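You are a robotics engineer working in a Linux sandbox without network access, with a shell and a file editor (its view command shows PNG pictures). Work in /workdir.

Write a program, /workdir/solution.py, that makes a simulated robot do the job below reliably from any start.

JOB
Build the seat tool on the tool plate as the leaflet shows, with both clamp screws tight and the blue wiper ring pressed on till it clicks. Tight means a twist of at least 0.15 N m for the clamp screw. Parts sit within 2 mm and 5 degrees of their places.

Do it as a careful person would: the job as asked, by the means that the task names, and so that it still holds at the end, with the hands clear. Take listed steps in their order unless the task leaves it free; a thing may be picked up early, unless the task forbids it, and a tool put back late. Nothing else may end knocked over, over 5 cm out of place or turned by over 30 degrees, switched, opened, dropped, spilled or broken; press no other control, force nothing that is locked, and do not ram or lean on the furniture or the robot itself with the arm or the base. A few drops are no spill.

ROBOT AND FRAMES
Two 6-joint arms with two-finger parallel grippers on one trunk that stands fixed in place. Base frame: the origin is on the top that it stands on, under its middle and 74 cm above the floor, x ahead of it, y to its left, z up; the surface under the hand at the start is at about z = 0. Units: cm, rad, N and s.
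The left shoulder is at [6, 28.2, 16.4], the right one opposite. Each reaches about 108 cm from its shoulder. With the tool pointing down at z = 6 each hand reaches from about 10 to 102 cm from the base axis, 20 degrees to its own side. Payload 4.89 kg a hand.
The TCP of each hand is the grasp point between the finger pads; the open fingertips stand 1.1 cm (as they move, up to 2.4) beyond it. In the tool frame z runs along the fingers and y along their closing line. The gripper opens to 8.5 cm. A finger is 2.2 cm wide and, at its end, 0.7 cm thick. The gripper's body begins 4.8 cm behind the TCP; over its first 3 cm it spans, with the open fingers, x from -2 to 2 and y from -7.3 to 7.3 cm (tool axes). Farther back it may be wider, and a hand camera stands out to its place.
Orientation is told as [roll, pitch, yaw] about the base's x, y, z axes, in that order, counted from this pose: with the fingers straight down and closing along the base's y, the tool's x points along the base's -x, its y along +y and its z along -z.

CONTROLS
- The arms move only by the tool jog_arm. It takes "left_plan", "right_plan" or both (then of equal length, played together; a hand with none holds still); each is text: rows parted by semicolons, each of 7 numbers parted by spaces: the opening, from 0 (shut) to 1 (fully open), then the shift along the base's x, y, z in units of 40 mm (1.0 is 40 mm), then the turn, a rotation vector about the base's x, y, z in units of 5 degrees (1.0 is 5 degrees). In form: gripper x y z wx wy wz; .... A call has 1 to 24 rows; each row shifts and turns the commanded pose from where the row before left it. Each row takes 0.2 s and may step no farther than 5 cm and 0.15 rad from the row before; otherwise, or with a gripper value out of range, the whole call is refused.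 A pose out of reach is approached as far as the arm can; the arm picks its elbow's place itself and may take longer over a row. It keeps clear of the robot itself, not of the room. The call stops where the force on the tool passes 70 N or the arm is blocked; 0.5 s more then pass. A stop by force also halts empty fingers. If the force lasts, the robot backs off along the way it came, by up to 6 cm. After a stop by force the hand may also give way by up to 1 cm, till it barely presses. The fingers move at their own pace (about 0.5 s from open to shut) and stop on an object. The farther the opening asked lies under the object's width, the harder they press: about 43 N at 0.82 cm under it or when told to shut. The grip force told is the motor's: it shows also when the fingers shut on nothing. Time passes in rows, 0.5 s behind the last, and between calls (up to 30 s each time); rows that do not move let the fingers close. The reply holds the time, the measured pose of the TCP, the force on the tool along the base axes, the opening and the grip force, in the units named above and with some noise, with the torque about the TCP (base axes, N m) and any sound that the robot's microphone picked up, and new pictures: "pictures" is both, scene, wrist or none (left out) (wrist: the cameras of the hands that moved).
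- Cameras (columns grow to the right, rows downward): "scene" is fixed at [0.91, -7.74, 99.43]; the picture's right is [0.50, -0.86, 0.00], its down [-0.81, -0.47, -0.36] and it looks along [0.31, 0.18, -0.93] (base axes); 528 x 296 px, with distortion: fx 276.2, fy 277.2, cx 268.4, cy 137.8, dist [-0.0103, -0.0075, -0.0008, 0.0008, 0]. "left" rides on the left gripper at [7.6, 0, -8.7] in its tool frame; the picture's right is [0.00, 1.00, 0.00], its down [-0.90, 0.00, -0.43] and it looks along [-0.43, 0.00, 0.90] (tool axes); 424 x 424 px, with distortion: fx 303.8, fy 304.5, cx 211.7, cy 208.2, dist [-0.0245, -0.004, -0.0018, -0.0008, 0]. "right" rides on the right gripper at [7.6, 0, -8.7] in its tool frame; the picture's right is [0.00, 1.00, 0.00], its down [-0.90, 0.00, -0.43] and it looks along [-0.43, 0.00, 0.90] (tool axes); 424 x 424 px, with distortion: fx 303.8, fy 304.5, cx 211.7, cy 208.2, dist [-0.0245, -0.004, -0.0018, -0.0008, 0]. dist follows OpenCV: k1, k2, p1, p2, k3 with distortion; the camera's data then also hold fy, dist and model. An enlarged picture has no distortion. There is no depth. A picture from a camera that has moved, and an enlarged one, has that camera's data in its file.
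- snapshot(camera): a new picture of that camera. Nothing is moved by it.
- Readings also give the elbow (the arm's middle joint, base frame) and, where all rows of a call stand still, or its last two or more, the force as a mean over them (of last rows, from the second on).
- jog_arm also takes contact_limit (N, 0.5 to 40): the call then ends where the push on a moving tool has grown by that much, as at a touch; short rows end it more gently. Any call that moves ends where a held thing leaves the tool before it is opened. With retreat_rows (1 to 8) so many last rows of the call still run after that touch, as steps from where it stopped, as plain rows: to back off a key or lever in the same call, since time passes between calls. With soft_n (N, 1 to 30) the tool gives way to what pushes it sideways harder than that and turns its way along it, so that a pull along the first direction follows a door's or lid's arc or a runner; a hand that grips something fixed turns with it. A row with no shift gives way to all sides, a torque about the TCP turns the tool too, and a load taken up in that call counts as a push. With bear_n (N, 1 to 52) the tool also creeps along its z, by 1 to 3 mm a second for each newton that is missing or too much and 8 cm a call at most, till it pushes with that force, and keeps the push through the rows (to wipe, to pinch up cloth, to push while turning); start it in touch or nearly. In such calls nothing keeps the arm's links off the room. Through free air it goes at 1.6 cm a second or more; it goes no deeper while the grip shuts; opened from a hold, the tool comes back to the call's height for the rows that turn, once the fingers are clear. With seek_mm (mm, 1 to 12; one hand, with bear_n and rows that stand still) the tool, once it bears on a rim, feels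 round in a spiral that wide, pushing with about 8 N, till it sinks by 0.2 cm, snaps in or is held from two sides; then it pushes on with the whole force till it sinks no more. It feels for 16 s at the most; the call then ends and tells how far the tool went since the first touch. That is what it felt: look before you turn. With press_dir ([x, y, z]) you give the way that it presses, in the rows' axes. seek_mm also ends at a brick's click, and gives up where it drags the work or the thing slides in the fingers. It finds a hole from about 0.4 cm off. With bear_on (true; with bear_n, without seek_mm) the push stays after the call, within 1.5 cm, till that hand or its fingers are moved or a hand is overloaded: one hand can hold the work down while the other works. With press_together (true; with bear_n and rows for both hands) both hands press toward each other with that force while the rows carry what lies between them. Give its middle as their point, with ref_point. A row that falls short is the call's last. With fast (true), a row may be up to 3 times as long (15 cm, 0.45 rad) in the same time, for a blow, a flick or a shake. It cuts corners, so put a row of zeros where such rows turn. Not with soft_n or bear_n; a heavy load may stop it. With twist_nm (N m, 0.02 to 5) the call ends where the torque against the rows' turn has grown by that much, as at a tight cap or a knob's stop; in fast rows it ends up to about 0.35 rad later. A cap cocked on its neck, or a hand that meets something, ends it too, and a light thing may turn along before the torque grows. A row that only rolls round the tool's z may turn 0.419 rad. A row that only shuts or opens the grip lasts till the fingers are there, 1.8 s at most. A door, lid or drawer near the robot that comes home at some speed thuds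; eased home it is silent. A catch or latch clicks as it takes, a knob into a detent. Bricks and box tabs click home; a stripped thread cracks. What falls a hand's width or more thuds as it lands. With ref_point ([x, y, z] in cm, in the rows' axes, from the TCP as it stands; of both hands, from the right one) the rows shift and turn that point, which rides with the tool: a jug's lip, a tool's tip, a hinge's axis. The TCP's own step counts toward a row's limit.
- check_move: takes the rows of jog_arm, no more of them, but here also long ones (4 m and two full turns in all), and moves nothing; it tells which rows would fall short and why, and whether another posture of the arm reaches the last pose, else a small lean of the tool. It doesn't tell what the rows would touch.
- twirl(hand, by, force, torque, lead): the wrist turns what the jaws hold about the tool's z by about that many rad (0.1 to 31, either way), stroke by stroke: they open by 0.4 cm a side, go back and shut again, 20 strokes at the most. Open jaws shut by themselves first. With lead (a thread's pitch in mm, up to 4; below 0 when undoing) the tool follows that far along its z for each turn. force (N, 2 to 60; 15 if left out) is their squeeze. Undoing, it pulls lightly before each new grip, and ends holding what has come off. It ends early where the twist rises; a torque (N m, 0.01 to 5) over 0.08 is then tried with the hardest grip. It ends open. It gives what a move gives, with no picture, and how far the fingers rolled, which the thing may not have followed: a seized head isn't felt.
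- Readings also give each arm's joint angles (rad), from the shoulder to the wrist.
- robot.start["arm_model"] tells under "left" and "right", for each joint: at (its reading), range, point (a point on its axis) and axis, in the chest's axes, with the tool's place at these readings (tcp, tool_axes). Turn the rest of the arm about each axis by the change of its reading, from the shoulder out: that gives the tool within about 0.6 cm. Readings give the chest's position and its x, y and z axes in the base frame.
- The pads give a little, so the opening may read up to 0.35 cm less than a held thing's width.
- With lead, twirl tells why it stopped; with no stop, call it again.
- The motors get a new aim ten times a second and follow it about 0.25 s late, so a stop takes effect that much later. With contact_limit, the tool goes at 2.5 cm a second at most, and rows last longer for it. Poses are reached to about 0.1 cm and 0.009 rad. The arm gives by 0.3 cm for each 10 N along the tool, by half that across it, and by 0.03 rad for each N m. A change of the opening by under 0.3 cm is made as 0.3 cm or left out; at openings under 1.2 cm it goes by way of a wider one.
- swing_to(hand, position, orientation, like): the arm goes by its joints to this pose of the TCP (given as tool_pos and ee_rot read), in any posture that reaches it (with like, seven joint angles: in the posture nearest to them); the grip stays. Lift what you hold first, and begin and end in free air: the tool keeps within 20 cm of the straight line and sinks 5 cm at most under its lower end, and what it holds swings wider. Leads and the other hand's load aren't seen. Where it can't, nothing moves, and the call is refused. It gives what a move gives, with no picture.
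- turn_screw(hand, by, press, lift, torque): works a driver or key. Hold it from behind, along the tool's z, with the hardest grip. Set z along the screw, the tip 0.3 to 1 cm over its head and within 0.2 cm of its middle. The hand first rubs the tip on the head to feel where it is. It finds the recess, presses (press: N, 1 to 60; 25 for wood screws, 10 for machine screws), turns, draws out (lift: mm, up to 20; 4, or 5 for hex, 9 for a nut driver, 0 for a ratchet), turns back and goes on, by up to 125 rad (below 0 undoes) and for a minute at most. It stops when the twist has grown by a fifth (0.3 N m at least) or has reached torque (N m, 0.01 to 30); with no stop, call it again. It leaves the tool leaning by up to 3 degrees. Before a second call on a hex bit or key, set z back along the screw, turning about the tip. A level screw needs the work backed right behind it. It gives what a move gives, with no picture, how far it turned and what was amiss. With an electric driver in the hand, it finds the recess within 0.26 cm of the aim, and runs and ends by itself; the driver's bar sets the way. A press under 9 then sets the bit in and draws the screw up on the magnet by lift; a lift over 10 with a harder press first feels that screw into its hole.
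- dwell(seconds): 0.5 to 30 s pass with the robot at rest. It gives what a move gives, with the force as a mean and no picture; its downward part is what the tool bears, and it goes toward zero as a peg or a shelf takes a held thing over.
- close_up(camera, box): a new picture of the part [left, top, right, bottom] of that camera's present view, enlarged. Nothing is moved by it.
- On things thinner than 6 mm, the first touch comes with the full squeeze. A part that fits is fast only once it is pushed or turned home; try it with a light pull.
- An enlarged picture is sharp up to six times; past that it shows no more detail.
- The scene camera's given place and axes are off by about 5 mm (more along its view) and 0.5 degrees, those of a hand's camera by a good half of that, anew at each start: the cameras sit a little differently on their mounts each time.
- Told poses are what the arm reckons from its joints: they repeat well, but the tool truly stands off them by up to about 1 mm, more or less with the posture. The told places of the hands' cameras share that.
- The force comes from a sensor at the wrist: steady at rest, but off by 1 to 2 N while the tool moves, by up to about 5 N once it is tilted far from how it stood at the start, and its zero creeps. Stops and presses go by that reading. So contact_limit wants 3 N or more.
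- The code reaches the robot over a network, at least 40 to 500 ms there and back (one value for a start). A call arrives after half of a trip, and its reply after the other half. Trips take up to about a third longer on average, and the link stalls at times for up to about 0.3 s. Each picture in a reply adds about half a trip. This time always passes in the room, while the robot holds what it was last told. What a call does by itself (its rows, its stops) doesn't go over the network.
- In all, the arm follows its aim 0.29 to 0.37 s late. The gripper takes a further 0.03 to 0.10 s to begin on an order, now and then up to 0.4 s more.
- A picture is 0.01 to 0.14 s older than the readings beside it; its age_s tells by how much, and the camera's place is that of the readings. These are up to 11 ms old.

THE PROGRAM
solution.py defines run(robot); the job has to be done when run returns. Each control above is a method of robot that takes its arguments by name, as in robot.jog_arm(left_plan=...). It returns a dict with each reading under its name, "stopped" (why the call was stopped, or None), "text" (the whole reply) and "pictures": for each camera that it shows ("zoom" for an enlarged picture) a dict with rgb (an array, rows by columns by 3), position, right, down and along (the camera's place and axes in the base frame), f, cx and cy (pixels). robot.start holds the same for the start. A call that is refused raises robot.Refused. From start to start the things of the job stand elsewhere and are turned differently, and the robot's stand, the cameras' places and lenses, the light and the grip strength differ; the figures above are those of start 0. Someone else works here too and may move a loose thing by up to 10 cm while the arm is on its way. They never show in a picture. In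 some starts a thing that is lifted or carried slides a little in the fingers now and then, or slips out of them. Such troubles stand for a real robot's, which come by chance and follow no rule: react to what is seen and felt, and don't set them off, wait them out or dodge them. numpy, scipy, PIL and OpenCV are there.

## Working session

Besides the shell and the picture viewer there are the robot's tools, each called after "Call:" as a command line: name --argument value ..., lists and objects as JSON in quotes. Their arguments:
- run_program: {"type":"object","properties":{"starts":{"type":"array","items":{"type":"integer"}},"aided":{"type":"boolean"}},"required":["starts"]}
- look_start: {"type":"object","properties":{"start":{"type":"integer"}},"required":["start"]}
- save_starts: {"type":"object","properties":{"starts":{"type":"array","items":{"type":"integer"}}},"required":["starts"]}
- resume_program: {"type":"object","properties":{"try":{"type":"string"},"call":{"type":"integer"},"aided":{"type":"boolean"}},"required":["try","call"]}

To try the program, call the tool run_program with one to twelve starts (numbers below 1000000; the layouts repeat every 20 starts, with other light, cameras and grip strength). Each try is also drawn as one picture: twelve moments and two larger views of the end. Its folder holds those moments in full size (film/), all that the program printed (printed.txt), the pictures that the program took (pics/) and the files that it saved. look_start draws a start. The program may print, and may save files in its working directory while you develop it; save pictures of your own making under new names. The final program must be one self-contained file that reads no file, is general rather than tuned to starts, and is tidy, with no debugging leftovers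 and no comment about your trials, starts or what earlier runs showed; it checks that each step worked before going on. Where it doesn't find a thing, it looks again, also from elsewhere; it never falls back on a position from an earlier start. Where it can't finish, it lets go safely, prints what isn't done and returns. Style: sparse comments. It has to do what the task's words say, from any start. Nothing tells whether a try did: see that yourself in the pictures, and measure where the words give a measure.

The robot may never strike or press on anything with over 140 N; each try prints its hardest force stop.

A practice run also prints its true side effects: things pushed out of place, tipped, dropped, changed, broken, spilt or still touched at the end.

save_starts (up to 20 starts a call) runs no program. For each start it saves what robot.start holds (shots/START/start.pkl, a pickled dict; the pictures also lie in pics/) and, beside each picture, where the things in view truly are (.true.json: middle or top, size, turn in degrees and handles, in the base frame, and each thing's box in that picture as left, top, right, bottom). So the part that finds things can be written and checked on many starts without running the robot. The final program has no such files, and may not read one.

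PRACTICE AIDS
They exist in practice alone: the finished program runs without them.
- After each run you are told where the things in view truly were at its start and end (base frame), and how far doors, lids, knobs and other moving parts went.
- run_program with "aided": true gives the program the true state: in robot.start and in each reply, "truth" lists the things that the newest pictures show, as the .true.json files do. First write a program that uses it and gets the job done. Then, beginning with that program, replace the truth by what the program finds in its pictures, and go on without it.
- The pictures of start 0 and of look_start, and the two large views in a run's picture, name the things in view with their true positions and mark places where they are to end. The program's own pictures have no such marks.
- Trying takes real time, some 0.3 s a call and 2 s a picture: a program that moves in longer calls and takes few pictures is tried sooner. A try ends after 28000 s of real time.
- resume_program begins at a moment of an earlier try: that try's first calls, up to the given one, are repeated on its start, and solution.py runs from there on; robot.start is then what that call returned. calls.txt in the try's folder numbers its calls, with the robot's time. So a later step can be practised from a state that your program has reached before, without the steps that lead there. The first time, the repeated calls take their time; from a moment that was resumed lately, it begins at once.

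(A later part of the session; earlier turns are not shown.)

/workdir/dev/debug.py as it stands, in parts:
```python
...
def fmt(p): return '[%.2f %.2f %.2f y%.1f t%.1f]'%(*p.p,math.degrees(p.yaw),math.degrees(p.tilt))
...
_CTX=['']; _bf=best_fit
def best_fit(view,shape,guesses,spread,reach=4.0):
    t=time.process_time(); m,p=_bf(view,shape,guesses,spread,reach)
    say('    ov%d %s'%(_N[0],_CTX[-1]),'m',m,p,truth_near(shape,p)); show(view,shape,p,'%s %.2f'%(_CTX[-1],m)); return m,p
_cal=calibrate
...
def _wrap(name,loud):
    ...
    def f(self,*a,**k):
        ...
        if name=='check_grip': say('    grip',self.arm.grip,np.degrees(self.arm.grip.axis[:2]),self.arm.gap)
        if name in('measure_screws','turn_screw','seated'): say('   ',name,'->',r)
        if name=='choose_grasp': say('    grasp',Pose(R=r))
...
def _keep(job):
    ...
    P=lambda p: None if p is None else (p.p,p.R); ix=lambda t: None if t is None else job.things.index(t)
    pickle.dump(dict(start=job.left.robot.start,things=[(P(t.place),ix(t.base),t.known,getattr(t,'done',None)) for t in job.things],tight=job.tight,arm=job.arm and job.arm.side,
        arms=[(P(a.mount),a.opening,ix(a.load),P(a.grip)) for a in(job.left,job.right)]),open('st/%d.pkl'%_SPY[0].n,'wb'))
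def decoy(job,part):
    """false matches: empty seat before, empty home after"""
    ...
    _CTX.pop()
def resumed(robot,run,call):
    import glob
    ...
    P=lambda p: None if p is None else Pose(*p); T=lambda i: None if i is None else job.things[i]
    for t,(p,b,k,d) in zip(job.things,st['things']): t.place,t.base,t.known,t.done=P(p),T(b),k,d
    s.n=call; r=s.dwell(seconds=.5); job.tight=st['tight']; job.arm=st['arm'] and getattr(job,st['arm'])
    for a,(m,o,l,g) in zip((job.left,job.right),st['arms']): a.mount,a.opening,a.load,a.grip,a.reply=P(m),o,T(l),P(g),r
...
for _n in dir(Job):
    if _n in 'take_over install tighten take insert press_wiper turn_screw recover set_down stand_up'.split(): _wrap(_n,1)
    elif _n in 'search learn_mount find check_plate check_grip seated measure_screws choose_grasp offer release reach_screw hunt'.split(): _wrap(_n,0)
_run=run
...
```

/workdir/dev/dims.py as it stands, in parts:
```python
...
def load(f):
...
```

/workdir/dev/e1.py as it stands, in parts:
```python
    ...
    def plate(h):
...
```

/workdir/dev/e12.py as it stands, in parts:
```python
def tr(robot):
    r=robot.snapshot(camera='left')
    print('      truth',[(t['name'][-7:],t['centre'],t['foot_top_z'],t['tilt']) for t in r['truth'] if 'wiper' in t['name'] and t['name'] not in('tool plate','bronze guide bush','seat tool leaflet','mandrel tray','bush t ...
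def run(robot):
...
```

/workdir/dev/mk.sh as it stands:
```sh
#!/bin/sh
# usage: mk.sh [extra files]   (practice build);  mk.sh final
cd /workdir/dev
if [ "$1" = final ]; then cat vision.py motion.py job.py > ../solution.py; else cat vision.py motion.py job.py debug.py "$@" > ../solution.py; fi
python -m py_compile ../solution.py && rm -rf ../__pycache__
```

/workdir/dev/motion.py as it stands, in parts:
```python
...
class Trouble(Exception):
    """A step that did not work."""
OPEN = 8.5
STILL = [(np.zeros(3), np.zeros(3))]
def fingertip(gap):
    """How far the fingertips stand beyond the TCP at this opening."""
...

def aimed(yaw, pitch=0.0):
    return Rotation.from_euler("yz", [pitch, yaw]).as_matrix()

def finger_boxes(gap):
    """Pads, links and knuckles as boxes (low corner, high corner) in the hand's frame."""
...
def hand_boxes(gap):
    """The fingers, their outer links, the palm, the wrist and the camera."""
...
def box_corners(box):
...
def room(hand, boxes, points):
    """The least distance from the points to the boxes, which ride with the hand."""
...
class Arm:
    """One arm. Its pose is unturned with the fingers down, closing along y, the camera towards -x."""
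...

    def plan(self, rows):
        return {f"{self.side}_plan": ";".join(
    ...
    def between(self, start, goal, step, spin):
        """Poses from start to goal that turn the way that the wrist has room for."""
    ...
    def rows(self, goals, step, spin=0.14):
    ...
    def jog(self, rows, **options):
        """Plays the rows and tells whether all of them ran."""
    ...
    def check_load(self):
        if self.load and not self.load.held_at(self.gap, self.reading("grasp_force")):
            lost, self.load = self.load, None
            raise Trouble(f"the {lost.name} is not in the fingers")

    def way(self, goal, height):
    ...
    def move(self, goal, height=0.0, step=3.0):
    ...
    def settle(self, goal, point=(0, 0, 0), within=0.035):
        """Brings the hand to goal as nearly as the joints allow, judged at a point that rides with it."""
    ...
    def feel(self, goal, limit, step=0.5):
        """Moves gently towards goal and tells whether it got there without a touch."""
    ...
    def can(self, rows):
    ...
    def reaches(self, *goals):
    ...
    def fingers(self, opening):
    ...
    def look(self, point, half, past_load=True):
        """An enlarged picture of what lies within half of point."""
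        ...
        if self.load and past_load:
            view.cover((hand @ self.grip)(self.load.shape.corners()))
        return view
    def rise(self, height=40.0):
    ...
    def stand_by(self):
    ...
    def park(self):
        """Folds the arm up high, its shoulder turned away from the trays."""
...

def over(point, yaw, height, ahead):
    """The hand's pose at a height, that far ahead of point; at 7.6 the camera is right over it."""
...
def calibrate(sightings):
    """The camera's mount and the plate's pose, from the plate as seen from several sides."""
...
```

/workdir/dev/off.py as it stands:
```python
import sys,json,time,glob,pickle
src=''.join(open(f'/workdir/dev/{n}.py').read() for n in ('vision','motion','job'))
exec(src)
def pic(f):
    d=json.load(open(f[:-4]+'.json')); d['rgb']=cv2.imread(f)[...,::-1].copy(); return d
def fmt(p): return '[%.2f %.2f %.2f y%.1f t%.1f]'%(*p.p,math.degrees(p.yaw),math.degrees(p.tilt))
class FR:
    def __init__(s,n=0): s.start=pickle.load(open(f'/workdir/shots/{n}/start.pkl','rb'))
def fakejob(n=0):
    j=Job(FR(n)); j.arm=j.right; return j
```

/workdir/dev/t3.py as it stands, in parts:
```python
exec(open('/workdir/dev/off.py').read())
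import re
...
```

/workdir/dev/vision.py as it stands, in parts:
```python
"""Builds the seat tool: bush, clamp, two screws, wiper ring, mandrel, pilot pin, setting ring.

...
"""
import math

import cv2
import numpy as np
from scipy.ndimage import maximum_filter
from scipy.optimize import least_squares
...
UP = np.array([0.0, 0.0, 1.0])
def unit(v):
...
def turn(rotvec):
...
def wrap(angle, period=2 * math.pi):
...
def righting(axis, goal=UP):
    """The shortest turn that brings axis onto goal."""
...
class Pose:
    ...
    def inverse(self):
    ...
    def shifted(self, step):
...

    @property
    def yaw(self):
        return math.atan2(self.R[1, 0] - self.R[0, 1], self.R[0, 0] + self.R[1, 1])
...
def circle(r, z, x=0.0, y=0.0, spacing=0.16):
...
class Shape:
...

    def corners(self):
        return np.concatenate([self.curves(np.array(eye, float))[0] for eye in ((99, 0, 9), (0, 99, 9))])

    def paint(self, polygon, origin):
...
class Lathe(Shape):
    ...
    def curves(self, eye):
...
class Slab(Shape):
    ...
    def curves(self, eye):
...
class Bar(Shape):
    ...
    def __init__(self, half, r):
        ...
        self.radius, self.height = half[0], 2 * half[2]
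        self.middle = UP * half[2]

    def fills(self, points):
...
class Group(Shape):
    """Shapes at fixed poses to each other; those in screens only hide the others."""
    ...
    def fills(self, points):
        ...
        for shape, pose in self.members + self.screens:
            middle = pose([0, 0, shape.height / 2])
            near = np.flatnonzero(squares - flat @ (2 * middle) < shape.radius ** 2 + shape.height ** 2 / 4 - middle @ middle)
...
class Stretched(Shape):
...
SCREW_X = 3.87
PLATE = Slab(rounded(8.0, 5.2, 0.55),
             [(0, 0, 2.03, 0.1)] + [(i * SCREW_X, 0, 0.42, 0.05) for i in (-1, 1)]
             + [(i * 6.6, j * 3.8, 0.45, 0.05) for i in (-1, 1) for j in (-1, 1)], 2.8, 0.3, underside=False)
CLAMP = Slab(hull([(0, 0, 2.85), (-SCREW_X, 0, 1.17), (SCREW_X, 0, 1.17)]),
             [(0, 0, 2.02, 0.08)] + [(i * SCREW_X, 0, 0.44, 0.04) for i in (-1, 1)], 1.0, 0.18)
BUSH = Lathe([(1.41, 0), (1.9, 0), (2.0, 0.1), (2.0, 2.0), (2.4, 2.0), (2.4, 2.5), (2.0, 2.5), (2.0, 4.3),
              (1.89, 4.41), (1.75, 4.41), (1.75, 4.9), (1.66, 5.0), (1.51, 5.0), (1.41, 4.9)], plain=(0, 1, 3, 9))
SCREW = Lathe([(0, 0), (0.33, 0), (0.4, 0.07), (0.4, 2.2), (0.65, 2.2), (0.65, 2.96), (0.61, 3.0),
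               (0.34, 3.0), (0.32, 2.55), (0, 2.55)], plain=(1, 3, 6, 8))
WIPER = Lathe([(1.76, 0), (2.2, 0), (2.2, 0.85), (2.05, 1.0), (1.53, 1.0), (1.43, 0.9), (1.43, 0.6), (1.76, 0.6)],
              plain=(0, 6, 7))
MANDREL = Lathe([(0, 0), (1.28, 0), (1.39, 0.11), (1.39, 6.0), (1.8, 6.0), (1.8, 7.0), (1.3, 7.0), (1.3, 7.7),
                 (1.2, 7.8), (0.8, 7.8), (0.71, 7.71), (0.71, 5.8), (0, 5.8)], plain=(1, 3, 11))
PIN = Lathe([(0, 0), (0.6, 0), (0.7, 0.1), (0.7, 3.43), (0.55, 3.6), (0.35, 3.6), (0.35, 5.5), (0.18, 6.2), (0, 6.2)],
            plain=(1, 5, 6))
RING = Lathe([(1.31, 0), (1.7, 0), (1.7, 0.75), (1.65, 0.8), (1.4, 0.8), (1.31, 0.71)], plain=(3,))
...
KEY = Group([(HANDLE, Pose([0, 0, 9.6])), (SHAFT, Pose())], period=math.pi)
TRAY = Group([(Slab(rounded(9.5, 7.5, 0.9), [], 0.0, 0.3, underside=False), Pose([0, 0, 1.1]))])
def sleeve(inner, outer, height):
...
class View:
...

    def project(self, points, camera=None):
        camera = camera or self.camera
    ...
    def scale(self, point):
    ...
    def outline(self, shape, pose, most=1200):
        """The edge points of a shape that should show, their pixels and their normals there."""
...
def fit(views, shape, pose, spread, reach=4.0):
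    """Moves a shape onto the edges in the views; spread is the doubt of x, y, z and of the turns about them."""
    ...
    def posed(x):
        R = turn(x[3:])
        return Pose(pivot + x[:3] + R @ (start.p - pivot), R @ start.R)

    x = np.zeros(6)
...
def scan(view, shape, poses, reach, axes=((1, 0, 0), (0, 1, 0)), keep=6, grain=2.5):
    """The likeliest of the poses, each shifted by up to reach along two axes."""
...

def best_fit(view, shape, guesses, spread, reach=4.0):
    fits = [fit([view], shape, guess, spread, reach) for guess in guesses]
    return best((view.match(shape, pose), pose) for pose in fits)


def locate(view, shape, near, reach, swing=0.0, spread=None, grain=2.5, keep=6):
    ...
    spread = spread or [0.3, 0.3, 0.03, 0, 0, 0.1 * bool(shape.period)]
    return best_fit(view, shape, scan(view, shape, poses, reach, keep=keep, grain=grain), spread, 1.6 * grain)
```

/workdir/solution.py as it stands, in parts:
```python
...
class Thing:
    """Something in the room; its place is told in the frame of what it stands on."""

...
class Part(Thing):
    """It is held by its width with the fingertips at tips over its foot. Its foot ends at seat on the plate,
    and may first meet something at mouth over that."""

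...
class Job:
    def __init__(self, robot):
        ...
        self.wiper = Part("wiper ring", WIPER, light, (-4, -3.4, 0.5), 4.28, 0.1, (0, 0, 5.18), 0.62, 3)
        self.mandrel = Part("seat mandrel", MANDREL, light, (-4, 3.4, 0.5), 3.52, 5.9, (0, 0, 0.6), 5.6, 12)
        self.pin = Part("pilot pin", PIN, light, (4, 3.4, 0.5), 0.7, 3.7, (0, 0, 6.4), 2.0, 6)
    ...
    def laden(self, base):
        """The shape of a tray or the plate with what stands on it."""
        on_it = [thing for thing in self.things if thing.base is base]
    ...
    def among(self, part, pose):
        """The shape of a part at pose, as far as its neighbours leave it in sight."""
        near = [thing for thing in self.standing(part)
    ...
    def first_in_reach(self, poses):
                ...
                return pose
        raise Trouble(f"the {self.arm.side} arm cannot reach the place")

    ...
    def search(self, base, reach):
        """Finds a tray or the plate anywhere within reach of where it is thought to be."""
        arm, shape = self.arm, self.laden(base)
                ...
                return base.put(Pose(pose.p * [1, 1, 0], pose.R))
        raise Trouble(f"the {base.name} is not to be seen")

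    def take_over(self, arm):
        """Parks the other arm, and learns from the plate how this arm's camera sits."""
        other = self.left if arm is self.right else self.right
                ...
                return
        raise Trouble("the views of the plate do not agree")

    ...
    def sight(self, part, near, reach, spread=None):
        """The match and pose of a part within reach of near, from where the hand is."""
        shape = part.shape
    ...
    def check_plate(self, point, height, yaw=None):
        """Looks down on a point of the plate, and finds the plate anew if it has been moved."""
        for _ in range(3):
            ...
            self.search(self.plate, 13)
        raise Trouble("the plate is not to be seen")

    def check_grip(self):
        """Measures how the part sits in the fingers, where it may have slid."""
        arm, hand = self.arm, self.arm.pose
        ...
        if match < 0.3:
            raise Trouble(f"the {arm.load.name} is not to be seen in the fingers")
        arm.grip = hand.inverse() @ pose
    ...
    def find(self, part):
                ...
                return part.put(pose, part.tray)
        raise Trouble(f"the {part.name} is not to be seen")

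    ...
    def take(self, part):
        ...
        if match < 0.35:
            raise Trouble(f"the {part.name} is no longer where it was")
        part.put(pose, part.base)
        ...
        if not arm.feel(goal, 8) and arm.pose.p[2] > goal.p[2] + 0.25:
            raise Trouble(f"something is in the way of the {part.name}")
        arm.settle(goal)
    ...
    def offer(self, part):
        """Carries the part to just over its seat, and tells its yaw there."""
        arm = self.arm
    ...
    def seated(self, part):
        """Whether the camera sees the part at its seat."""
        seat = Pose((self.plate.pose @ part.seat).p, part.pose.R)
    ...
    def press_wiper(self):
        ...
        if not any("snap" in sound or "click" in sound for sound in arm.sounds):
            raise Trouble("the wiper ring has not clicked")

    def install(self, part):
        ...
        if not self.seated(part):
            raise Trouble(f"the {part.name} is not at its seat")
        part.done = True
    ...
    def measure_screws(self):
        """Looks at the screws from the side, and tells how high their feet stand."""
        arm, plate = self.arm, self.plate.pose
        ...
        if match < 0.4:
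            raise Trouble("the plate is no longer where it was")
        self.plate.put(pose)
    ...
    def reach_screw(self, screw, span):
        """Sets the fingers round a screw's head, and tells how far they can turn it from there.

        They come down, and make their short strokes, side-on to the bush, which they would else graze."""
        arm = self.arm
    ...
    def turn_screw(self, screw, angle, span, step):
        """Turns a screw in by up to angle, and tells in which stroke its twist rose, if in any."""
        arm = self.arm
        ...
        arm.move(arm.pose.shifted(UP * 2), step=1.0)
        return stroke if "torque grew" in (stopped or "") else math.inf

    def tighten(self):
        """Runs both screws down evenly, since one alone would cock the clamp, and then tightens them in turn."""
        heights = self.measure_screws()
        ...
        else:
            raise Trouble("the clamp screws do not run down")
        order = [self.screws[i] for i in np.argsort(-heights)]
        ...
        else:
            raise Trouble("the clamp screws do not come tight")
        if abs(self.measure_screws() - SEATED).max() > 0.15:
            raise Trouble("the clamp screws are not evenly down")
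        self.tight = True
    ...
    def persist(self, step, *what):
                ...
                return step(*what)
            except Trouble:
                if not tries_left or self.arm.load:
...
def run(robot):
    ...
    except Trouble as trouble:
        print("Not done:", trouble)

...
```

```bash
cd /workdir/dev; cp job.py job_v2.py; cp motion.py motion_v2.py; cp vision.py vision_v2.py
python - <<'EOF'
import re
v=open('vision.py').read()
v=v.replace('import math\n\nimport cv2','import math\nfrom functools import cached_property\nfrom itertools import product\n\nimport cv2')
v=v.replace('''    def corners(self):
        return np.concatenate([self.curves(np.array(eye, float))[0] for eye in ((99, 0, 9), (0, 99, 9))])
''','''    @cached_property
    def corners(self):
        return np.concatenate([self.curves(np.array(eye, float))[0] for eye in ((99, 0, 9), (0, 99, 9))])

    @property
    def middle(self):
        return UP * self.height / 2

    @property
    def half(self):
        return max(self.radius, self.height / 2)

    def bearings(self, tilts, step):
        """The ways in which the shape can be turned at these tilts, about step apart."""
        for tilt in tilts:
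            ways = math.ceil(2 * math.pi * math.sin(tilt) * min(1.0, self.height / self.half) / step) + 1
            for heading, yaw in product(np.arange(ways) * 2 * math.pi / ways, np.arange(0, self.period or step, step)):
                yield turn(tilt * np.array([math.cos(heading), math.sin(heading), 0])) @ turn(UP * yaw)
''')
v=v.replace("        self.middle = UP * half[2]\n","")
v=v.replace("middle = pose([0, 0, shape.height / 2])","middle = pose(shape.middle)")
v=v.replace('''    def project(self, points, camera=None):''','''    def ignore(self, shape, pose):
        """Leaves out the edges of a thing that is known."""
        r = round(1.5 + 0.08 * self.scale(pose.p))
        for u, v in np.clip(self.outline(shape, pose, 4000)[1], -99, 9999):
            cv2.circle(self.free, (round(u), round(v)), r, 0, -1)
        self.field *= self.free[..., None]

    def project(self, points, camera=None):''')
v=v.replace('''    @property
    def yaw(self):''','''    def turned(self, R, about):
        return Pose(about + R @ (self.p - about), R @ self.R)

    @property
    def yaw(self):''')
v=v.replace('''        R = turn(x[3:])
        return Pose(pivot + x[:3] + R @ (start.p - pivot), R @ start.R)
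''','''        return start.turned(turn(x[3:]), pivot).shifted(x[:3])
''')
v=v.replace('''def best_fit(view, shape, guesses, spread, reach=4.0):
    fits = [fit([view], shape, guess, spread, reach) for guess in guesses]
    return best((view.match(shape, pose), pose) for pose in fits)
''','''def best_fit(views, shape, guesses, spread, reach=4.0):
    fits = [fit(views, shape, guess, spread, reach) for guess in guesses]
    return best((np.mean([view.match(shape, pose) for view in views]), pose) for pose in fits)
''')
v=v.replace("return best_fit(view, shape, scan(","return best_fit([view], shape, scan(")
open('vision.py','w').write(v)

m=open('motion.py').read()
m=m.replace('''def aimed(yaw, pitch=0.0):
    return Rotation.from_euler("yz", [pitch, yaw]).as_matrix()''','''def aimed(yaw, pitch=0.0, roll=0.0):
    return Rotation.from_euler("xyz", [roll, pitch, yaw]).as_matrix()''')
m=m.replace("self.load.shape.corners())","self.load.shape.corners)")
m=m.replace('''            lost, self.load = self.load, None
''','''            lost, self.load = self.load, None
            lost.place = self.pose @ self.grip
''')
m=m.replace('''    def plan(self, rows):''','''    def leans_badly(self, hand):
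        """Whether the wrist would come low, or near the leaflet, which stands behind the work."""
        return hand.tilt > 1.0 or max(hand.axis[0], hand.axis[:2] @ unit(self.base - hand.p[:2])) > 0.42

    def plan(self, rows):''')
m=m.replace('''def over(point, yaw, height, ahead):''','''def rolling(angle, step=0.41):
    n = max(1, math.ceil(abs(angle) / step))
    return [(np.zeros(3), UP * angle / n)] * n


def over(point, yaw, height, ahead):''')
open('motion.py','w').write(m)
EOF
cat > job.py <<'EOF'


# ---------------------------------------------------------------- things

class Thing:
    """Something in the room; its place is told in the frame of what it stands on."""

    def __init__(self, name, shape, place, base=None):
        self.name, self.shape, self.place, self.base = name, shape, place, base
        self.known = base is not None

    @property
    def pose(self):
        return self.base.pose @ self.place if self.base else self.place

    @property
    def corners(self):
        return self.pose(self.shape.corners)

    def put(self, pose, base=None):
        self.place, self.base, self.known = base.pose.inverse() @ pose if base else pose, base, True

    def near(self, pose):
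        return np.linalg.norm((self.pose.p - pose.p)[:2]) < 2.5


class Part(Thing):
    """It is held by its width with the fingertips at tips over its foot. Its foot ends at seat on the plate,
    and may first meet something at mouth over that. A match over sure tells it from an empty place."""

    def __init__(self, name, shape, tray, home, width, tips, seat, mouth, push, sure=0.5):
        super().__init__(name, shape, Pose(home), tray)
        self.tray, self.home, self.seat = tray, self.place, Pose(seat)
        self.width, self.tips, self.mouth, self.push, self.sure = width, tips, mouth, push, sure
        self.soft, self.flat = shape is WIPER, shape.height < shape.radius

    def held_at(self, gap, force):
        return force > 0.5 if self.soft else force > 10 and gap > 0.4 * self.width

    def held_shape(self, gap):
        return Stretched(self.shape, [1, gap / (2 * self.shape.radius), 1]) if self.soft else self.shape


LEAD = 0.125 / (2 * math.pi)
SCREWED_DOWN = 2.14
TWIST = 0.22
SHORT_STROKE = 1.25
SQUASHED = 3.15
SLANT = 0.7
CROWDED = 6.0
LOOSE = [1, 1, 1, 0.3, 0.3, 0.3]


class Job:
    def __init__(self, robot):
        self.left, self.right = Arm(robot, "left"), Arm(robot, "right")
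        self.arm, self.troubles = self.right, (Trouble, robot.Refused)
        self.plate = Thing("tool plate", PLATE, Pose([26, 0, 0]))
        dark, light = Thing("bush tray", TRAY, Pose([26, 21, 0])), Thing("mandrel tray", TRAY, Pose([26, -21, 0]))
        self.bush = Part("guide bush", BUSH, dark, (5.2, 3.6, 0.5), 4.0, 2.7, (0, 0, 0.8), 2.0, 12)
        self.clamp = Part("oval clamp", CLAMP, dark, (-2.8, -3.4, 1.3), 5.7, -0.2, (0, 0, 3.3), 2.5, 12)
        self.screws = [Part(f"{nth} clamp screw", SCREW, dark, (5.2, y, 0.5), 1.25, 2.22, (x, 0, 2.77), 1.55, 6, 0.56)
                       for nth, x, y in (("first", SCREW_X, -1.2), ("second", -SCREW_X, -4.8))]
        self.wiper = Part("wiper ring", WIPER, light, (-4, -3.4, 0.5), 4.28, 0.1, (0, 0, 5.18), 0.62, 4, 0.64)
        self.mandrel = Part("seat mandrel", MANDREL, light, (-4, 3.4, 0.5), 3.52, 5.9, (0, 0, 0.6), 5.6, 12)
        self.pin = Part("pilot pin", PIN, light, (4, 3.4, 0.5), 0.7, 3.9, (0, 0, 6.4), 2.0, 6)
        self.ring = Part("setting ring", RING, light, (4, -3.4, 1.2), 3.32, 0.15, (0, 0, 7.58), 5.05, 8, 0.68)
        holders = [(dark, -4.4, 4.0, 0.45, 0.8, 4.2), (dark, 5.2, -1.2, 0.53, 0.8, 1.63),
                   (dark, 5.2, -4.8, 0.53, 0.8, 1.63), (dark, -2.8, -3.4, 0, 1.78, 1.5),
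                   (light, -4, 3.4, 1.53, 1.8, 1.4), (light, 4, 3.4, 0.84, 1.1, 1.4),
                   (light, 4, -3.4, 0, 1.13, 1.1), (light, -4, -3.4, 0, 1.34, 1.0)]
        self.things = [self.plate, dark, light, self.bush, self.clamp, *self.screws, self.wiper, self.mandrel,
                       self.pin, self.ring, Thing("hex key", KEY, Pose([-4.4, 4.0, 0.5]), dark)]
        self.things += [Thing("holder", sleeve(*size), Pose([x, y, 0.5]), tray) for tray, x, y, *size in holders]
        self.steps = [(self.take_over, self.right),
                      *[(self.install, part) for part in (self.bush, self.clamp, *self.screws)],
                      (self.tighten, None), (self.take_over, self.left),
                      *[(self.install, part) for part in (self.wiper, self.mandrel, self.pin, self.ring)]]

    def standing(self, but=None):
        return [thing for thing in self.things if thing.known and (thing.base or thing).known and thing is not but]

    def laden(self, base):
        """The shape of a tray or the plate with what stands on it."""
        on_it = [thing for thing in self.things if thing.base is base]
        return Group([(base.shape, Pose())] + [(thing.shape, thing.place) for thing in on_it],
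                     period=math.pi if base is self.plate else 2 * math.pi)

    def among(self, part, pose):
        """The shape of a part at pose, as far as its neighbours leave it in sight."""
        near = [thing for thing in self.standing(part)
                if np.linalg.norm((thing.pose.p - pose.p)[:2]) < thing.shape.radius + part.shape.radius + 4]
        return Group([(part.shape, Pose())], [(thing.shape, pose.inverse() @ thing.pose) for thing in near],
                     part.shape.period)

    def seat(self, part):
        return self.plate.pose @ part.seat

    # ------------------------------------------------------------ getting about

    def travel(self, goal):
        """Goes to goal by way of a height at which nothing is in the way, and comes down with care."""
        arm = self.arm
        points = np.concatenate([thing.corners for thing in self.standing()] + [[np.zeros(3)]])
        boxes = hand_boxes(arm.gap if arm.load else max(arm.gap, arm.opening))
        if arm.load:
            corners = arm.grip(arm.load.shape.corners)
            boxes = np.concatenate([boxes, [[corners.min(0), corners.max(0)]]])
        height = min(arm.pose.p[2], goal.p[2]) if max(arm.pose.tilt, goal.tilt) < 0.45 else 20.0
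        while height < 30:
            ends = [pose.shifted(UP * max(0.0, height - pose.p[2])) for pose in (arm.pose, goal)]
            if all(room(pose, boxes, points) > 1.2 for pose in arm.between(*ends, 1.5, 0.2)):
                break
            height += 1.0
        top = min(14.0, max(height, arm.pose.p[2]))
        arm.move(goal.shifted(UP * max(0.0, top - goal.p[2])), max(height, top))
        if top > goal.p[2] and not arm.feel(goal, 10):
            raise Trouble(f"something is in the way of the {arm.side} hand")

    def first_in_reach(self, poses):
        for pose in poses:
            if self.arm.reaches(*self.arm.way(pose, 20)):
                return pose
        raise Trouble(f"the {self.arm.side} arm cannot reach the place")

    def yaws(self, first=None):
        first = -1.5 * self.arm.sign if first is None else first
        return first + self.arm.sign * 0.35 * np.array([0, -1, 1, -2, 2, 3, 4, -3, 5, -4, 6, 7])

    def hover(self, point, height, ahead, yaw=None):
        self.travel(self.first_in_reach(over(point, yaw, height, ahead) for yaw in self.yaws(yaw)))

    def bother(self, hand, part, gap):
        """How ill a pose suits the wrist, and how close the hand comes to other things on its way there."""
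        if self.arm.leans_badly(hand):
            return math.inf
        boxes, way = hand_boxes(gap), [hand.shifted(hand.axis * back) for back in (0, 2, 4)]
        frees = [min(room(pose, boxes, thing.corners) for pose in way) for thing in self.standing(part)
                 if np.linalg.norm((thing.pose.p - hand.p)[:2]) < thing.shape.radius + 12 + 15 * hand.tilt]
        frees.append(hand(np.concatenate([box_corners(box) for box in boxes[6:]]))[:, 2].min() - 0.8)
        return 0.25 * abs(wrap(hand.yaw + 1.5 * self.arm.sign)) + sum(
            1.8 - min(2 * free, 0.5 + free, 1.8) + CROWDED * (free < 0.03) for free in frees)

    def handiest(self, options):
        """Of pairs of a cost and a pose, the cheapest pose that is in reach."""
        ranked = sorted(options, key=lambda option: option[0])[:60]
        return self.first_in_reach(pose for cost, pose in ranked if cost < math.inf)

    # ------------------------------------------------------------ looking

    def search(self, base, reach):
        """Finds a tray or the plate anywhere within reach of where it is thought to be."""
        arm, shape = self.arm, self.laden(base)
        for yaw, ahead in ((1.5, -4), (0.6, -4), (2.4, -4), (1.0, 4)):
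            self.hover(base.pose.p, 36, ahead, -yaw * arm.sign)
            view = arm.look(base.pose.p, 0.8 * reach + shape.radius)
            match, pose = locate(view, shape, base.pose, reach, math.pi, [0.5, 0.5, 0.2, 0, 0, 0.1], 3.5, 8)
            if match > 0.4:
                return base.put(Pose(pose.p * [1, 1, 0], pose.R))
        raise Trouble(f"the {base.name} is not to be seen")

    def take_over(self, arm):
        """Parks the other arm, and learns from the plate how this arm's camera sits."""
        self.arm, other = arm, self.left if arm is self.right else self.right
        arm.rise()
        other.rise()
        other.stand_by()
        if arm.pose.p[2] < 50:
            arm.stand_by()
        other.park()
        arm.stand_by()
        self.search(self.plate, 15)
        self.learn_mount()

    def learn_mount(self):
        arm, middle, sightings = self.arm, self.plate.pose([0, 0, PLATE.height]), []
        shape = self.among(self.plate, self.plate.pose)
        for swing, pitch, offset in ((1.1, 0, (0, 0, 18)), (0, 0, (4, 4, 24)), (0, 0.4, (4, 0, 16)),
                                     (-1.1, 0, (0, 0, 18))):
            yaws = self.yaws(arm.facing(middle) - swing * arm.sign)
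            self.travel(self.first_in_reach(Pose(middle + aimed(yaw) @ offset, aimed(yaw, pitch)) for yaw in yaws))
            view = arm.look(middle, 9.5)
            match, pose = best(locate(view, shape, self.plate.pose.shifted(UP * z), 1.5, 0.06,
                                      [0.5, 0.5, 0.5, 0.01, 0.01, 0.05], keep=3) for z in (-0.7, 0, 0.7))
            if match < 0.5:
                raise Trouble("the plate is no longer where it was")
            sightings.append((view, fit([view], shape, pose, [1, 1, 1, 0.05, 0.05, 0.05])))
        mount, pose, error = calibrate(sightings)
        if error > 0.12:
            raise Trouble("the views of the plate do not agree")
        arm.mount = mount
        self.plate.put(pose)

    def sight(self, part, near, reach, spread=None):
        """The match and pose of a part within reach of near, from where the hand is."""
        view = self.arm.look(near(part.shape.middle), part.shape.half + 0.7 * reach + 0.3)
        return locate(view, self.among(part, near), near, reach, 0.1 * reach, spread)

    def check_plate(self, point, height, ahead, yaw=None):
        """Looks down on a point of the plate, and finds the plate anew if it has been moved."""
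        for _ in range(3):
            self.hover(self.plate.pose(point), height, ahead, yaw)
            view = self.arm.look(self.plate.pose(point), 7)
            match, pose = locate(view, self.laden(self.plate), self.plate.pose, 0.8, 0.04, [0.3, 0.3, 0, 0, 0, 0.03])
            if match > 0.45:
                return self.plate.put(pose)
            self.search(self.plate, 13)
        raise Trouble("the plate is not to be seen")

    def check_grip(self):
        """Measures how the part sits in the fingers, where it may have slid."""
        arm, hand = self.arm, self.arm.pose
        shape, near = arm.load.held_shape(arm.gap), hand @ arm.grip
        view = arm.look(near(shape.middle), shape.half + 1.0, past_load=False)
        spin, (ahead, across, up) = 0.04 * bool(shape.period), hand.R.T
        firm = best_fit([view], shape, scan(view, shape, [near], 0.16, (ahead, across), 3),
                        [0.1, 0.1, 0.03, 0.01, 0.01, spin])
        poses = [near.shifted(across * y) for y in np.arange(-0.12, 0.13, 0.04)]
        slid = best_fit([view], shape, scan(view, shape, poses, 1.5, (ahead, up), 8), [0.3, 0.3, 0.3, 0.06, 0.06, spin])
        match, pose = slid if slid[0] > firm[0] + 0.06 else firm
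        if match < 0.4:
            poses = [near.turned(turn(across * angle), hand([0, 0, -1.5])) for angle in np.arange(-0.6, 0.61, 0.05)]
            swung = best_fit([view], shape, scan(view, shape, poses, 1.5, (ahead, up), 8), [0.3, 0.3, 0.3, 0.1, 0.1, 0.1])
            match, pose = swung if swung[0] > match + 0.1 else (match, pose)
        if match < 0.3:
            raise Trouble(f"the {arm.load.name} is not to be seen in the fingers")
        arm.grip = hand.inverse() @ pose

    def seated(self, part, slack=1):
        """Whether the camera sees the part at its seat."""
        arm = self.arm
        arm.opening = OPEN
        height = max(11, part.seat.p[2] + part.shape.height + 4)
        spread = slack * np.array([0.04, 0.04, 0.3, 0.02, 0.02, 0.05 * bool(part.shape.period)])
        for swing in (0, 1.0, -1.0):
            if swing:
                self.check_plate(part.seat.p, height, 1, swing - 1.5 * arm.sign)
            else:
                self.hover(self.seat(part).p, height, 1, arm.pose.yaw)
            match, pose = self.sight(part, self.seat(part), 0.3 * slack, list(spread))
            off = np.linalg.norm(pose.p - self.seat(part).p)
            if match > part.sure - 0.1 and off < 0.18 * slack and pose.tilt < 0.06 * slack:
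                part.put(self.seat(part), self.plate)
                return True
        part.place, part.base, part.known = part.pose, None, False
        return False

    # ------------------------------------------------------------ finding

    def find(self, part):
        """Measures where a part stands: on its holder, or else wherever it has got to."""
        if part.near(part.tray.pose @ part.home):
            for attempt, yaw in enumerate((1.5, 1.5, 0.6)):
                if attempt == 1 or not part.tray.known:
                    self.search(part.tray, 13)
                home = part.tray.pose @ part.home
                self.hover(home.p, 17, 3, -yaw * self.arm.sign)
                match, pose = self.sight(part, home, 1.2)
                if match > part.sure:
                    return part.put(pose, part.tray)
        part.place, part.base, part.known = part.pose, None, False
        for aside, yaw in (((0, 0), 1.5), ((0, 0), 0.2), ((-8, 8), 2.4), ((-8, -8), 1.5), ((8, -8), 1.5), ((8, 8), 1.5)):
            if self.hunt(part, part.pose.p * [1, 1, 0] + [*aside, 0], -yaw * self.arm.sign):
                return
        raise Trouble(f"the {part.name} is not to be seen")

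    def hunt(self, part, centre, yaw):
        """Looks round centre for a part that may lie any way up, and tells whether it was found."""
        shape = part.shape
        self.hover(centre, 26, -3, yaw)
        view = self.arm.look(centre, 10 + shape.half)
        for base in self.things[:3]:
            if base.known:
                view.ignore(self.laden(base), base.pose)
        turns = list(shape.bearings((0, 0.3) if part.flat else (0, 0.2, 0.45, 1.5), 0.45 / shape.half))
        findings = []
        for floor, reach in ((0.4, 10), (2.8, 10), (5.5, 2.5), (8.0, 2.5)):
            poses = [Pose(centre - R @ shape.middle * [1, 1, 0] + UP * (floor - (shape.corners @ R[2]).min()), R)
                     for R in turns]
            findings += [best_fit([view], shape, [guess], LOOSE, 5.0) for guess in scan(view, shape, poses, reach, grain=3.5)]
        tried = []
        for match, pose in sorted(findings, key=lambda finding: -finding[0]):
            pixel = view.project(pose(shape.middle))
            if match > 0.3 and len(tried) < 3 and all(np.linalg.norm(pixel - other) > 12 for other in tried):
                tried.append(pixel)
                if self.confirm(part, view, pose):
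                    return True
        return False

    def confirm(self, part, view, pose):
        """Checks what one view suggests by closer ones from two sides, which also tell its depth."""
        shape, arm = part.shape, self.arm
        for yaw in (2.8, 0.3):
            middle = pose(shape.middle)
            self.hover(middle, max(16, middle[2] + 10), 0, -yaw * arm.sign)
            first, view = view, arm.look(middle, shape.half + 1.6)
            ray = unit(middle - first.camera.p)
            poses = [pose.turned(turn([a, b, 0]), middle).shifted(ray * depth) for depth in np.arange(-2.4, 2.5, 0.6)
                     for a, b in product((-0.2, 0, 0.2), repeat=2)]
            pose = best_fit([first, view], shape, scan(view, shape, poses, 0.5, keep=10, grain=5), LOOSE, 8.0)[1]
            match, pose = best_fit([first, view], self.among(part, pose), [pose], LOOSE)
            if match < 0.35:
                return False
        if match > min(0.55, part.sure - 0.05):
            part.put(pose)
        return part.known

    # ------------------------------------------------------------ taking

    def grasp_pose(self, part, pose, R):
        """The hand, turned to R, round a part at pose; its fingertips stay above what a loose part lies on."""
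        slant = 1.1 * np.linalg.norm(np.cross(R[:, 2], pose.axis))
        hand = Pose(pose([0, 0, part.tips + slant]) + R[:, 2] * fingertip(part.width), R)
        if part.base is part.tray:
            return hand
        lowest = hand(np.concatenate([box_corners(box) for box in finger_boxes(part.width)[::3]]))[:, 2].min()
        floor = pose(part.shape.corners)[:, 2].min()
        deeper = max(0.0, pose.tilt - 0.8) * 0.4 * part.width
        return hand.shifted(UP * max(-deeper, floor + 0.1 - lowest))

    def choose_grasp(self, part):
        """The hand's turn for a part. One that lies is taken aslant if there is room, or else crosswise."""
        pose = part.pose
        if part is self.clamp:
            frame = pose.R
            turns = [(half + yaw, pitch, roll) for half, yaw, pitch, roll in
                     product((0, math.pi), (-0.3, 0, 0.3), (-0.3, 0, 0.3), (-0.07, 0, 0.07))]
        else:
            frame = righting(UP, pose.axis)
            turns = [(yaw, 0, 0) for yaw in np.arange(0, 2 * math.pi, 0.2) if pose.tilt < 0.6]
            if pose.tilt > 0.2 and not part.flat:
                heading = math.atan2(pose.axis[1], pose.axis[0])
                turns += [(heading + half, (1 if half else -1) * pitch, 0)
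                          for half in (0, math.pi) for pitch in (SLANT / 2, SLANT, pose.tilt)]
        options = []
        for yaw, pitch, roll in turns:
            hand = self.grasp_pose(part, pose, frame @ aimed(yaw, pitch, roll))
            options.append((self.bother(hand, part, part.width + 0.9) + abs(pitch) + abs(roll)
                            + 0.7 * CROWDED * (abs(pitch) > SLANT), hand))
        return self.handiest(options).R

    def take(self, part):
        arm = self.arm
        arm.fingers(OPEN)
        self.find(part)
        R = self.choose_grasp(part)
        arm.opening = part.width + 0.9
        goal = self.grasp_pose(part, part.pose, R)
        self.travel(goal.shifted(goal.axis * (((part.corners - goal.p) @ goal.axis).max() + fingertip(part.width) + 1.3)))
        match, pose = self.sight(part, part.pose, 0.5)
        if match < part.sure - 0.15:
            raise Trouble(f"the {part.name} is no longer where it was")
        part.put(pose, part.base)
        goal = self.grasp_pose(part, pose, R)
        if not arm.feel(goal, 8):
            if (arm.pose.p - goal.p) @ goal.axis > 0.25:
                raise Trouble(f"something is in the way of the {part.name}")
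            goal = arm.pose.shifted(goal.axis * 0.15)
        arm.settle(goal)
        arm.fingers(SQUASHED if part.soft else 0)
        if not part.soft and abs(arm.gap - part.width) > 0.3:
            arm.fingers(part.width + 0.9)
            raise Trouble(f"the fingers have missed the {part.name}")
        grip = arm.pose.inverse() @ pose
        axis = unit(grip.axis * [1, 0, 1])
        R = righting(grip.axis, axis) @ grip.R if part.shape.period else righting(UP, axis)
        arm.load, arm.grip, part.base, part.known = part, Pose(grip.p * [1, 0, 1], R), None, False
        arm.check_load()
        if part.soft:
            # The ring gives as it leaves its boss, and the fingers need time to follow.
            arm.move(goal.shifted(UP * 1.3), step=0.1)
        if not arm.feel(goal.shifted(UP * 2.5), 15):
            raise Trouble(f"the {part.name} does not come up")
        arm.check_load()

    def set_down(self):
        """Puts the part on a clear spot of the table; if it is held crosswise, so that it can be taken aslant."""
        arm, part, grip = self.arm, self.arm.load, self.arm.grip
        crosswise = grip.tilt > SLANT + 0.2
        points = np.concatenate([thing.corners for thing in self.standing()])
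        options = []
        for x, y, yaw in product(np.arange(14, points[:, 0].max(), 4), range(0, 37, 6), np.arange(0, 2 * math.pi, 0.5)):
            hand = Pose([x, -y * arm.sign, 0], aimed(yaw) if crosswise else aimed(yaw) @ grip.R.T)
            hand = hand.shifted(-UP * (hand @ grip)(part.shape.corners)[:, 2].min())
            pose = hand @ grip
            clear = min(np.linalg.norm(points[:, :2] - point[:2], axis=1).min() for point in (pose.p, hand.p))
            if clear > part.shape.radius + 3:
                hands = [hand]
                if crosswise:
                    heading = math.atan2(pose.axis[1], pose.axis[0])
                    hands.append(self.grasp_pose(part, pose, aimed(heading, pose.tilt - SLANT)))
                options.append((sum(self.bother(hand, part, part.width + 0.9) for hand in hands)
                                - 0.1 * min(clear, 8), hands))
        for cost, hands in sorted(options, key=lambda option: option[0])[:60]:
            if cost < math.inf and all(arm.reaches(*arm.way(hand, 20)) for hand in hands):
                self.travel(hands[0].shifted(UP * 2))
                arm.feel(hands[0].shifted(-UP * (0.1 if part.soft else 1.5)), 5, 0.2)
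                return self.let_go()
        raise Trouble(f"there is no room to put down the {part.name}")

    def let_go(self):
        """Opens the fingers a little and draws them off the part."""
        arm, part = self.arm, self.arm.load
        part.put(arm.pose @ arm.grip)
        arm.load = None
        arm.fingers(part.width + 0.9)
        arm.feel(arm.pose.shifted(UP * (part.shape.height - part.tips + 1.3)), 10)

    # ------------------------------------------------------------ fitting

    def hand_for(self, part, yaw, height):
        """The hand's pose that holds the part upright at a height over its seat, at a yaw from the plate's."""
        return self.seat(part) @ Pose(UP * height, yaw=yaw) @ self.arm.grip.inverse()

    def seat_yaw(self, part):
        step = part.shape.period or math.pi / 16
        hands = [self.hand_for(part, yaw, 0) for yaw in np.arange(0, 2 * math.pi, step)]
        hand = self.handiest((self.bother(hand, part, part.width + 0.9), hand) for hand in hands)
        return step * hands.index(hand)

    def offer(self, part):
        """Carries the part to just over its seat, and tells its yaw there."""
        arm = self.arm
        above = self.hand_for(part, self.seat_yaw(part), part.mouth + 2.5)
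        self.check_plate(part.seat.p, above.p[2] + above.tilt, 6, above.yaw)
        self.check_grip()
        yaw = self.seat_yaw(part)
        self.travel(self.hand_for(part, yaw, part.mouth + 1.3))
        self.check_grip()
        arm.settle(self.hand_for(part, yaw, part.mouth + 0.3), arm.grip.p)
        return yaw

    def short_by(self, part):
        return (self.arm.pose @ self.arm.grip).p[2] - self.seat(part).p[2]

    def insert(self, part):
        arm = self.arm
        goal = self.hand_for(part, self.offer(part), -0.9)
        arm.feel(goal, part.push, 0.3)
        if self.short_by(part) > 0.4:
            arm.jog(STILL * 3, bear_n=part.push + 2, seek_mm=4, press_dir=[0, 0, -1])
            arm.feel(arm.pose.shifted(UP * (goal.p[2] - arm.pose.p[2])), part.push, 0.3)
        if self.short_by(part) > 0.4 or self.short_by(part) < -0.75:
            arm.feel(arm.pose.shifted(UP * (part.mouth + 1.3 - self.short_by(part))), 20)
            raise Trouble(f"the {part.name} does not go into its seat")
        self.let_go()

    def lay_wiper(self, part):
        """Lets the squashed ring spring back over the bush's neck, the fingers low beside it."""
        arm = self.arm
        hand = self.hand_for(part, self.offer(part), 0)
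        neck = self.bush.pose.p[2] + BUSH.height
        arm.feel(Pose([*hand.p[:2], neck + 0.12 + fingertip(SQUASHED)], hand.R), part.push, 0.1)
        arm.check_load()
        arm.load = None
        part.put(self.seat(part))
        for opening, tips in ((3.5, 0.1), (3.85, -0.05), (4.2, -0.2), (4.55, -0.3)):
            arm.fingers(opening)
            arm.feel(Pose([*hand.p[:2], neck + tips + fingertip(opening)], hand.R), part.push, 0.1)
        arm.fingers(5.4)
        arm.move(arm.pose.shifted(UP * 2.5), step=1.0)

    def press_wiper(self, part):
        """Presses the ring home with both fingertips, if need be at another place."""
        arm = self.arm
        for yaw in (1.5, 0.3, 2.4):
            arm.opening = 2.8
            point = self.seat(part)([0, 0, WIPER.height + fingertip(2.8)])
            goal = self.first_in_reach(Pose(point, yaw=yaw) for yaw in self.yaws(-yaw * arm.sign))
            self.travel(goal.shifted(UP * 2))
            arm.settle(goal.shifted(UP * 1.0))
            arm.feel(goal.shifted(-UP * 1.4), 38, 0.1)
            arm.move(goal.shifted(UP * 1.5))
            if any("snap" in sound or "click" in sound for sound in arm.sounds):
                return
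        raise Trouble("the wiper ring has not clicked")

    def install(self, part):
        """Takes a part from wherever it is and fits it, going on from where an earlier go ended."""
        arm, slack = self.arm, 4 if part.soft else 1
        if arm.load or not (part.near(self.seat(part)) and self.seated(part, slack)):
            if not arm.load:
                self.take(part)
            if arm.grip.tilt > SLANT + 0.2:
                self.set_down()
                self.take(part)
            arm.sounds = []
            (self.lay_wiper if part.soft else self.insert)(part)
            if not self.seated(part, slack):
                raise Trouble(f"the {part.name} is not at its seat")
        if part.soft:
            self.press_wiper(part)
            if not self.seated(part):
                raise Trouble(f"the {part.name} is not pressed home")

    # ------------------------------------------------------------ screws

    def measure_screws(self):
        """Looks at the screws from the side, and tells how high their feet stand."""
        arm, facing = self.arm, self.arm.facing(self.plate.pose.p)
        arm.opening = OPEN
        self.check_plate([0, 0, 4], 11, 2, facing + wrap(self.plate.pose.yaw + math.pi / 2 - facing, math.pi))
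        for screw in self.screws:
            near = self.plate.pose @ Pose(np.r_[screw.seat.p[:2], 2.45])
            guesses = [near.shifted(UP * z) for z in np.arange(-0.4, 0.41, 0.1)]
            match, seen = best_fit([arm.look(near([0, 0, 2.5]), 1.5)], self.among(screw, near), guesses,
                                   [0.015, 0.015, 0.2, 0, 0, 0])
            if match < 0.35:
                raise Trouble(f"the {screw.name} is not to be seen in its hole")
            screw.put(seen, self.plate)
        return np.array([screw.place.p[2] for screw in self.screws])

    def reach_screw(self, screw, span):
        """Sets the fingers round a screw's head, and tells how far they can turn it from there.

        They come down, and make their short strokes, side-on to the bush, which they would else graze."""
        arm = self.arm
        arm.opening = 1.65
        point = screw.pose([0, 0, 2.45 + fingertip(screw.width)])
        facing = arm.facing(point)
        side_on = wrap(self.plate.pose.yaw - facing, math.pi)
        side_ons = [side_on, side_on - math.copysign(math.pi, side_on)]
        strokes = [(s, slide * (2.7 - s / 2)) for s in (span, 0.75 * span) for slide in (0, 1, -1) if span > SHORT_STROKE]
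        for span, middle in strokes + [(SHORT_STROKE, side_on) for side_on in side_ons]:
            side_on = min(side_ons, key=lambda side_on: abs(side_on - middle))
            goal, back = Pose(point, yaw=facing + side_on), middle + span / 2 - side_on
            if arm.can(arm.rows(arm.way(goal, 12), 15.0, 0.8) + rolling(back, 0.7) + rolling(-span, 0.7)):
                self.travel(goal.shifted(UP * 2))
                arm.settle(goal.shifted(UP * 1.0))
                if not arm.feel(goal, 6):
                    raise Trouble(f"the fingers do not go round the {screw.name}")
                arm.settle(goal)
                return point, back, span
        raise Trouble(f"the {screw.name} is out of reach")

    def turn_screw(self, screw, angle, span, step):
        """Turns a screw in by up to angle, and tells in which stroke its twist rose, if in any."""
        arm = self.arm
        point, back, span = self.reach_screw(screw, min(span, angle))
        lowest, strokes = point[2] + SCREWED_DOWN - screw.place.p[2], math.ceil(angle / span)
        for stroke in range(1, strokes + 1):
            arm.jog(rolling(back) + [(point - arm.pose.p, np.zeros(3))] + STILL)
            back, arm.opening = angle / strokes, 0
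            arm.jog(STILL + rolling(-back, step) + STILL, twist_nm=TWIST)
            stopped, gap = arm.reply["stopped"], arm.gap
            arm.fingers(1.65)
            if abs(gap - screw.width) > 0.3:
                raise Trouble(f"the fingers have missed the {screw.name}")
            if stopped:
                break
            point[2] = max(lowest, point[2] - LEAD * back)
        arm.move(arm.pose.shifted(UP * 2), step=1.0)
        return stroke if "torque grew" in (stopped or "") else math.inf

    def tighten(self, _):
        """Runs both screws down evenly, since one alone would cock the clamp, and then tightens them in turn."""
        heights = self.measure_screws()
        for _ in range(3):
            for screw, height in zip(self.screws, heights):
                if height > SCREWED_DOWN + 0.08:
                    self.turn_screw(screw, (height - SCREWED_DOWN - 0.03) / LEAD, 5.4, 0.41)
            heights = self.measure_screws()
            if heights.max() < SCREWED_DOWN + 0.12:
                break
        else:
            raise Trouble("the clamp screws do not run down")
        order = [self.screws[i] for i in np.argsort(-heights)]
        for lap in range(5):
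            strokes = [self.turn_screw(screw, 8 * SHORT_STROKE, SHORT_STROKE, 0.1) for screw in order]
            if lap and max(strokes) <= 2:
                break
        else:
            raise Trouble("the clamp screws do not come tight")
        if abs(self.measure_screws() - SCREWED_DOWN).max() > 0.15:
            raise Trouble("the clamp screws are not evenly down")

    # ------------------------------------------------------------ the whole

    def persist(self, step, subject):
        """Has several goes at a step; a part that will not go in is put down and taken afresh."""
        for go in range(1, 9):
            try:
                if go > 1:
                    self.arm.feel(self.arm.pose.shifted(UP * max(0.0, 15 - self.arm.pose.p[2])), 20)
                if self.arm.load and go in (4, 7):
                    self.set_down()
                return step(subject)
            except self.troubles as trouble:
                last = trouble
        raise last

    def build(self):
        while self.steps:
            self.persist(*self.steps[0])
            self.steps.pop(0)

    def finish(self):
        if self.arm.load:
            self.set_down()
        self.arm.rise(25)


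def run(robot):
    job = Job(robot)
    for stage in (job.build, job.finish):
        try:
            stage()
        except job.troubles as trouble:
            print("Trouble:", trouble)
    left = [f"fitting the {subject.name}" if subject else "tightening the clamp screws"
            for step, subject in job.steps if step != job.take_over]
    print("Not done: " + ", ".join(left) if left else "The seat tool is built.")
EOF
python - <<'EOF'
d=open('/workdir/dev/debug.py').read()
d=d.replace('''def best_fit(view,shape,guesses,spread,reach=4.0):
    t=time.process_time(); m,p=_bf(view,shape,guesses,spread,reach)
''','''def best_fit(views,shape,guesses,spread,reach=4.0):
    m,p=_bf(views,shape,guesses,spread,reach); view=views[-1]
    if _CTX[-1]=='hunt' and m<.3: return m,p
''')
d=d.replace("things=[(P(t.place),ix(t.base),t.known,getattr(t,'done',None)) for t in job.things],tight=job.tight,","things=[(P(t.place),ix(t.base),t.known) for t in job.things],steps=len(job.steps),")
d=d.replace("for t,(p,b,k,d) in zip(job.things,st['things']): t.place,t.base,t.known,t.done=P(p),T(b),k,d","for t,(p,b,k) in zip(job.things,st['things']): t.place,t.base,t.known=P(p),T(b),k")
d=d.replace("job.tight=st['tight']; ","job.steps=job.steps[-st['steps']:]; ")
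i=d.index('def decoy'); j=d.index('def resumed'); d=d[:i]+d[j:]
d=d.replace("'take_over install tighten take insert press_wiper turn_screw recover set_down stand_up'","'take_over install tighten take insert lay_wiper press_wiper turn_screw set_down hunt'")
d=d.replace("offer release reach_screw hunt'","offer let_go reach_screw confirm seat_yaw'")
d=d.replace("if name in('measure_screws','turn_screw','seated')","if name in('measure_screws','turn_screw','seated','confirm','seat_yaw')")
open('/workdir/dev/debug.py','w').write(d)
EOF
cd /workdir; dev/mk.sh
cat > /tmp/t.py <<'EOF'
exec(open('/workdir/dev/off.py').read())
j=fakejob()
dark=j.bush.tray; dark.put(Pose([25,26,0],yaw=-math.pi/2)); j.plate.put(Pose([21,3,0],yaw=.2)); j.bush.put(j.seat(j.bush),j.plate)
def hd(options):
    o=sorted(options,key=lambda o:o[0])
    for c,p in o[:6]: print('   %.2f'%c,fmt(p),np.round(p.axis,2), np.round([room(p,hand_boxes(6.6),t.corners) for t in j.standing() if t.name in('hex key','bush tray')],2))
    return o[0][1]
j.handiest=hd
for p in (j.clamp,j.screws[0],j.screws[1]):
    t=time.time(); print(p.name); j.choose_grasp(p); print(time.time()-t)
for s in (BUSH,CLAMP,SCREW,WIPER,MANDREL,PIN,RING): print(len(list(s.bearings((0,.3) if s.height<s.radius else (0,.2,.45,1.5),.45/s.half))))
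EOF
python /tmp/t.py
```

```text
Traceback (most recent call last):
  File "/tmp/t.py", line 2, in <module>
    j=fakejob()
  File "<string>", line 10, in fakejob
  File "<string>", line 748, in __init__
AttributeError: 'FR' object has no attribute 'Refused'
```

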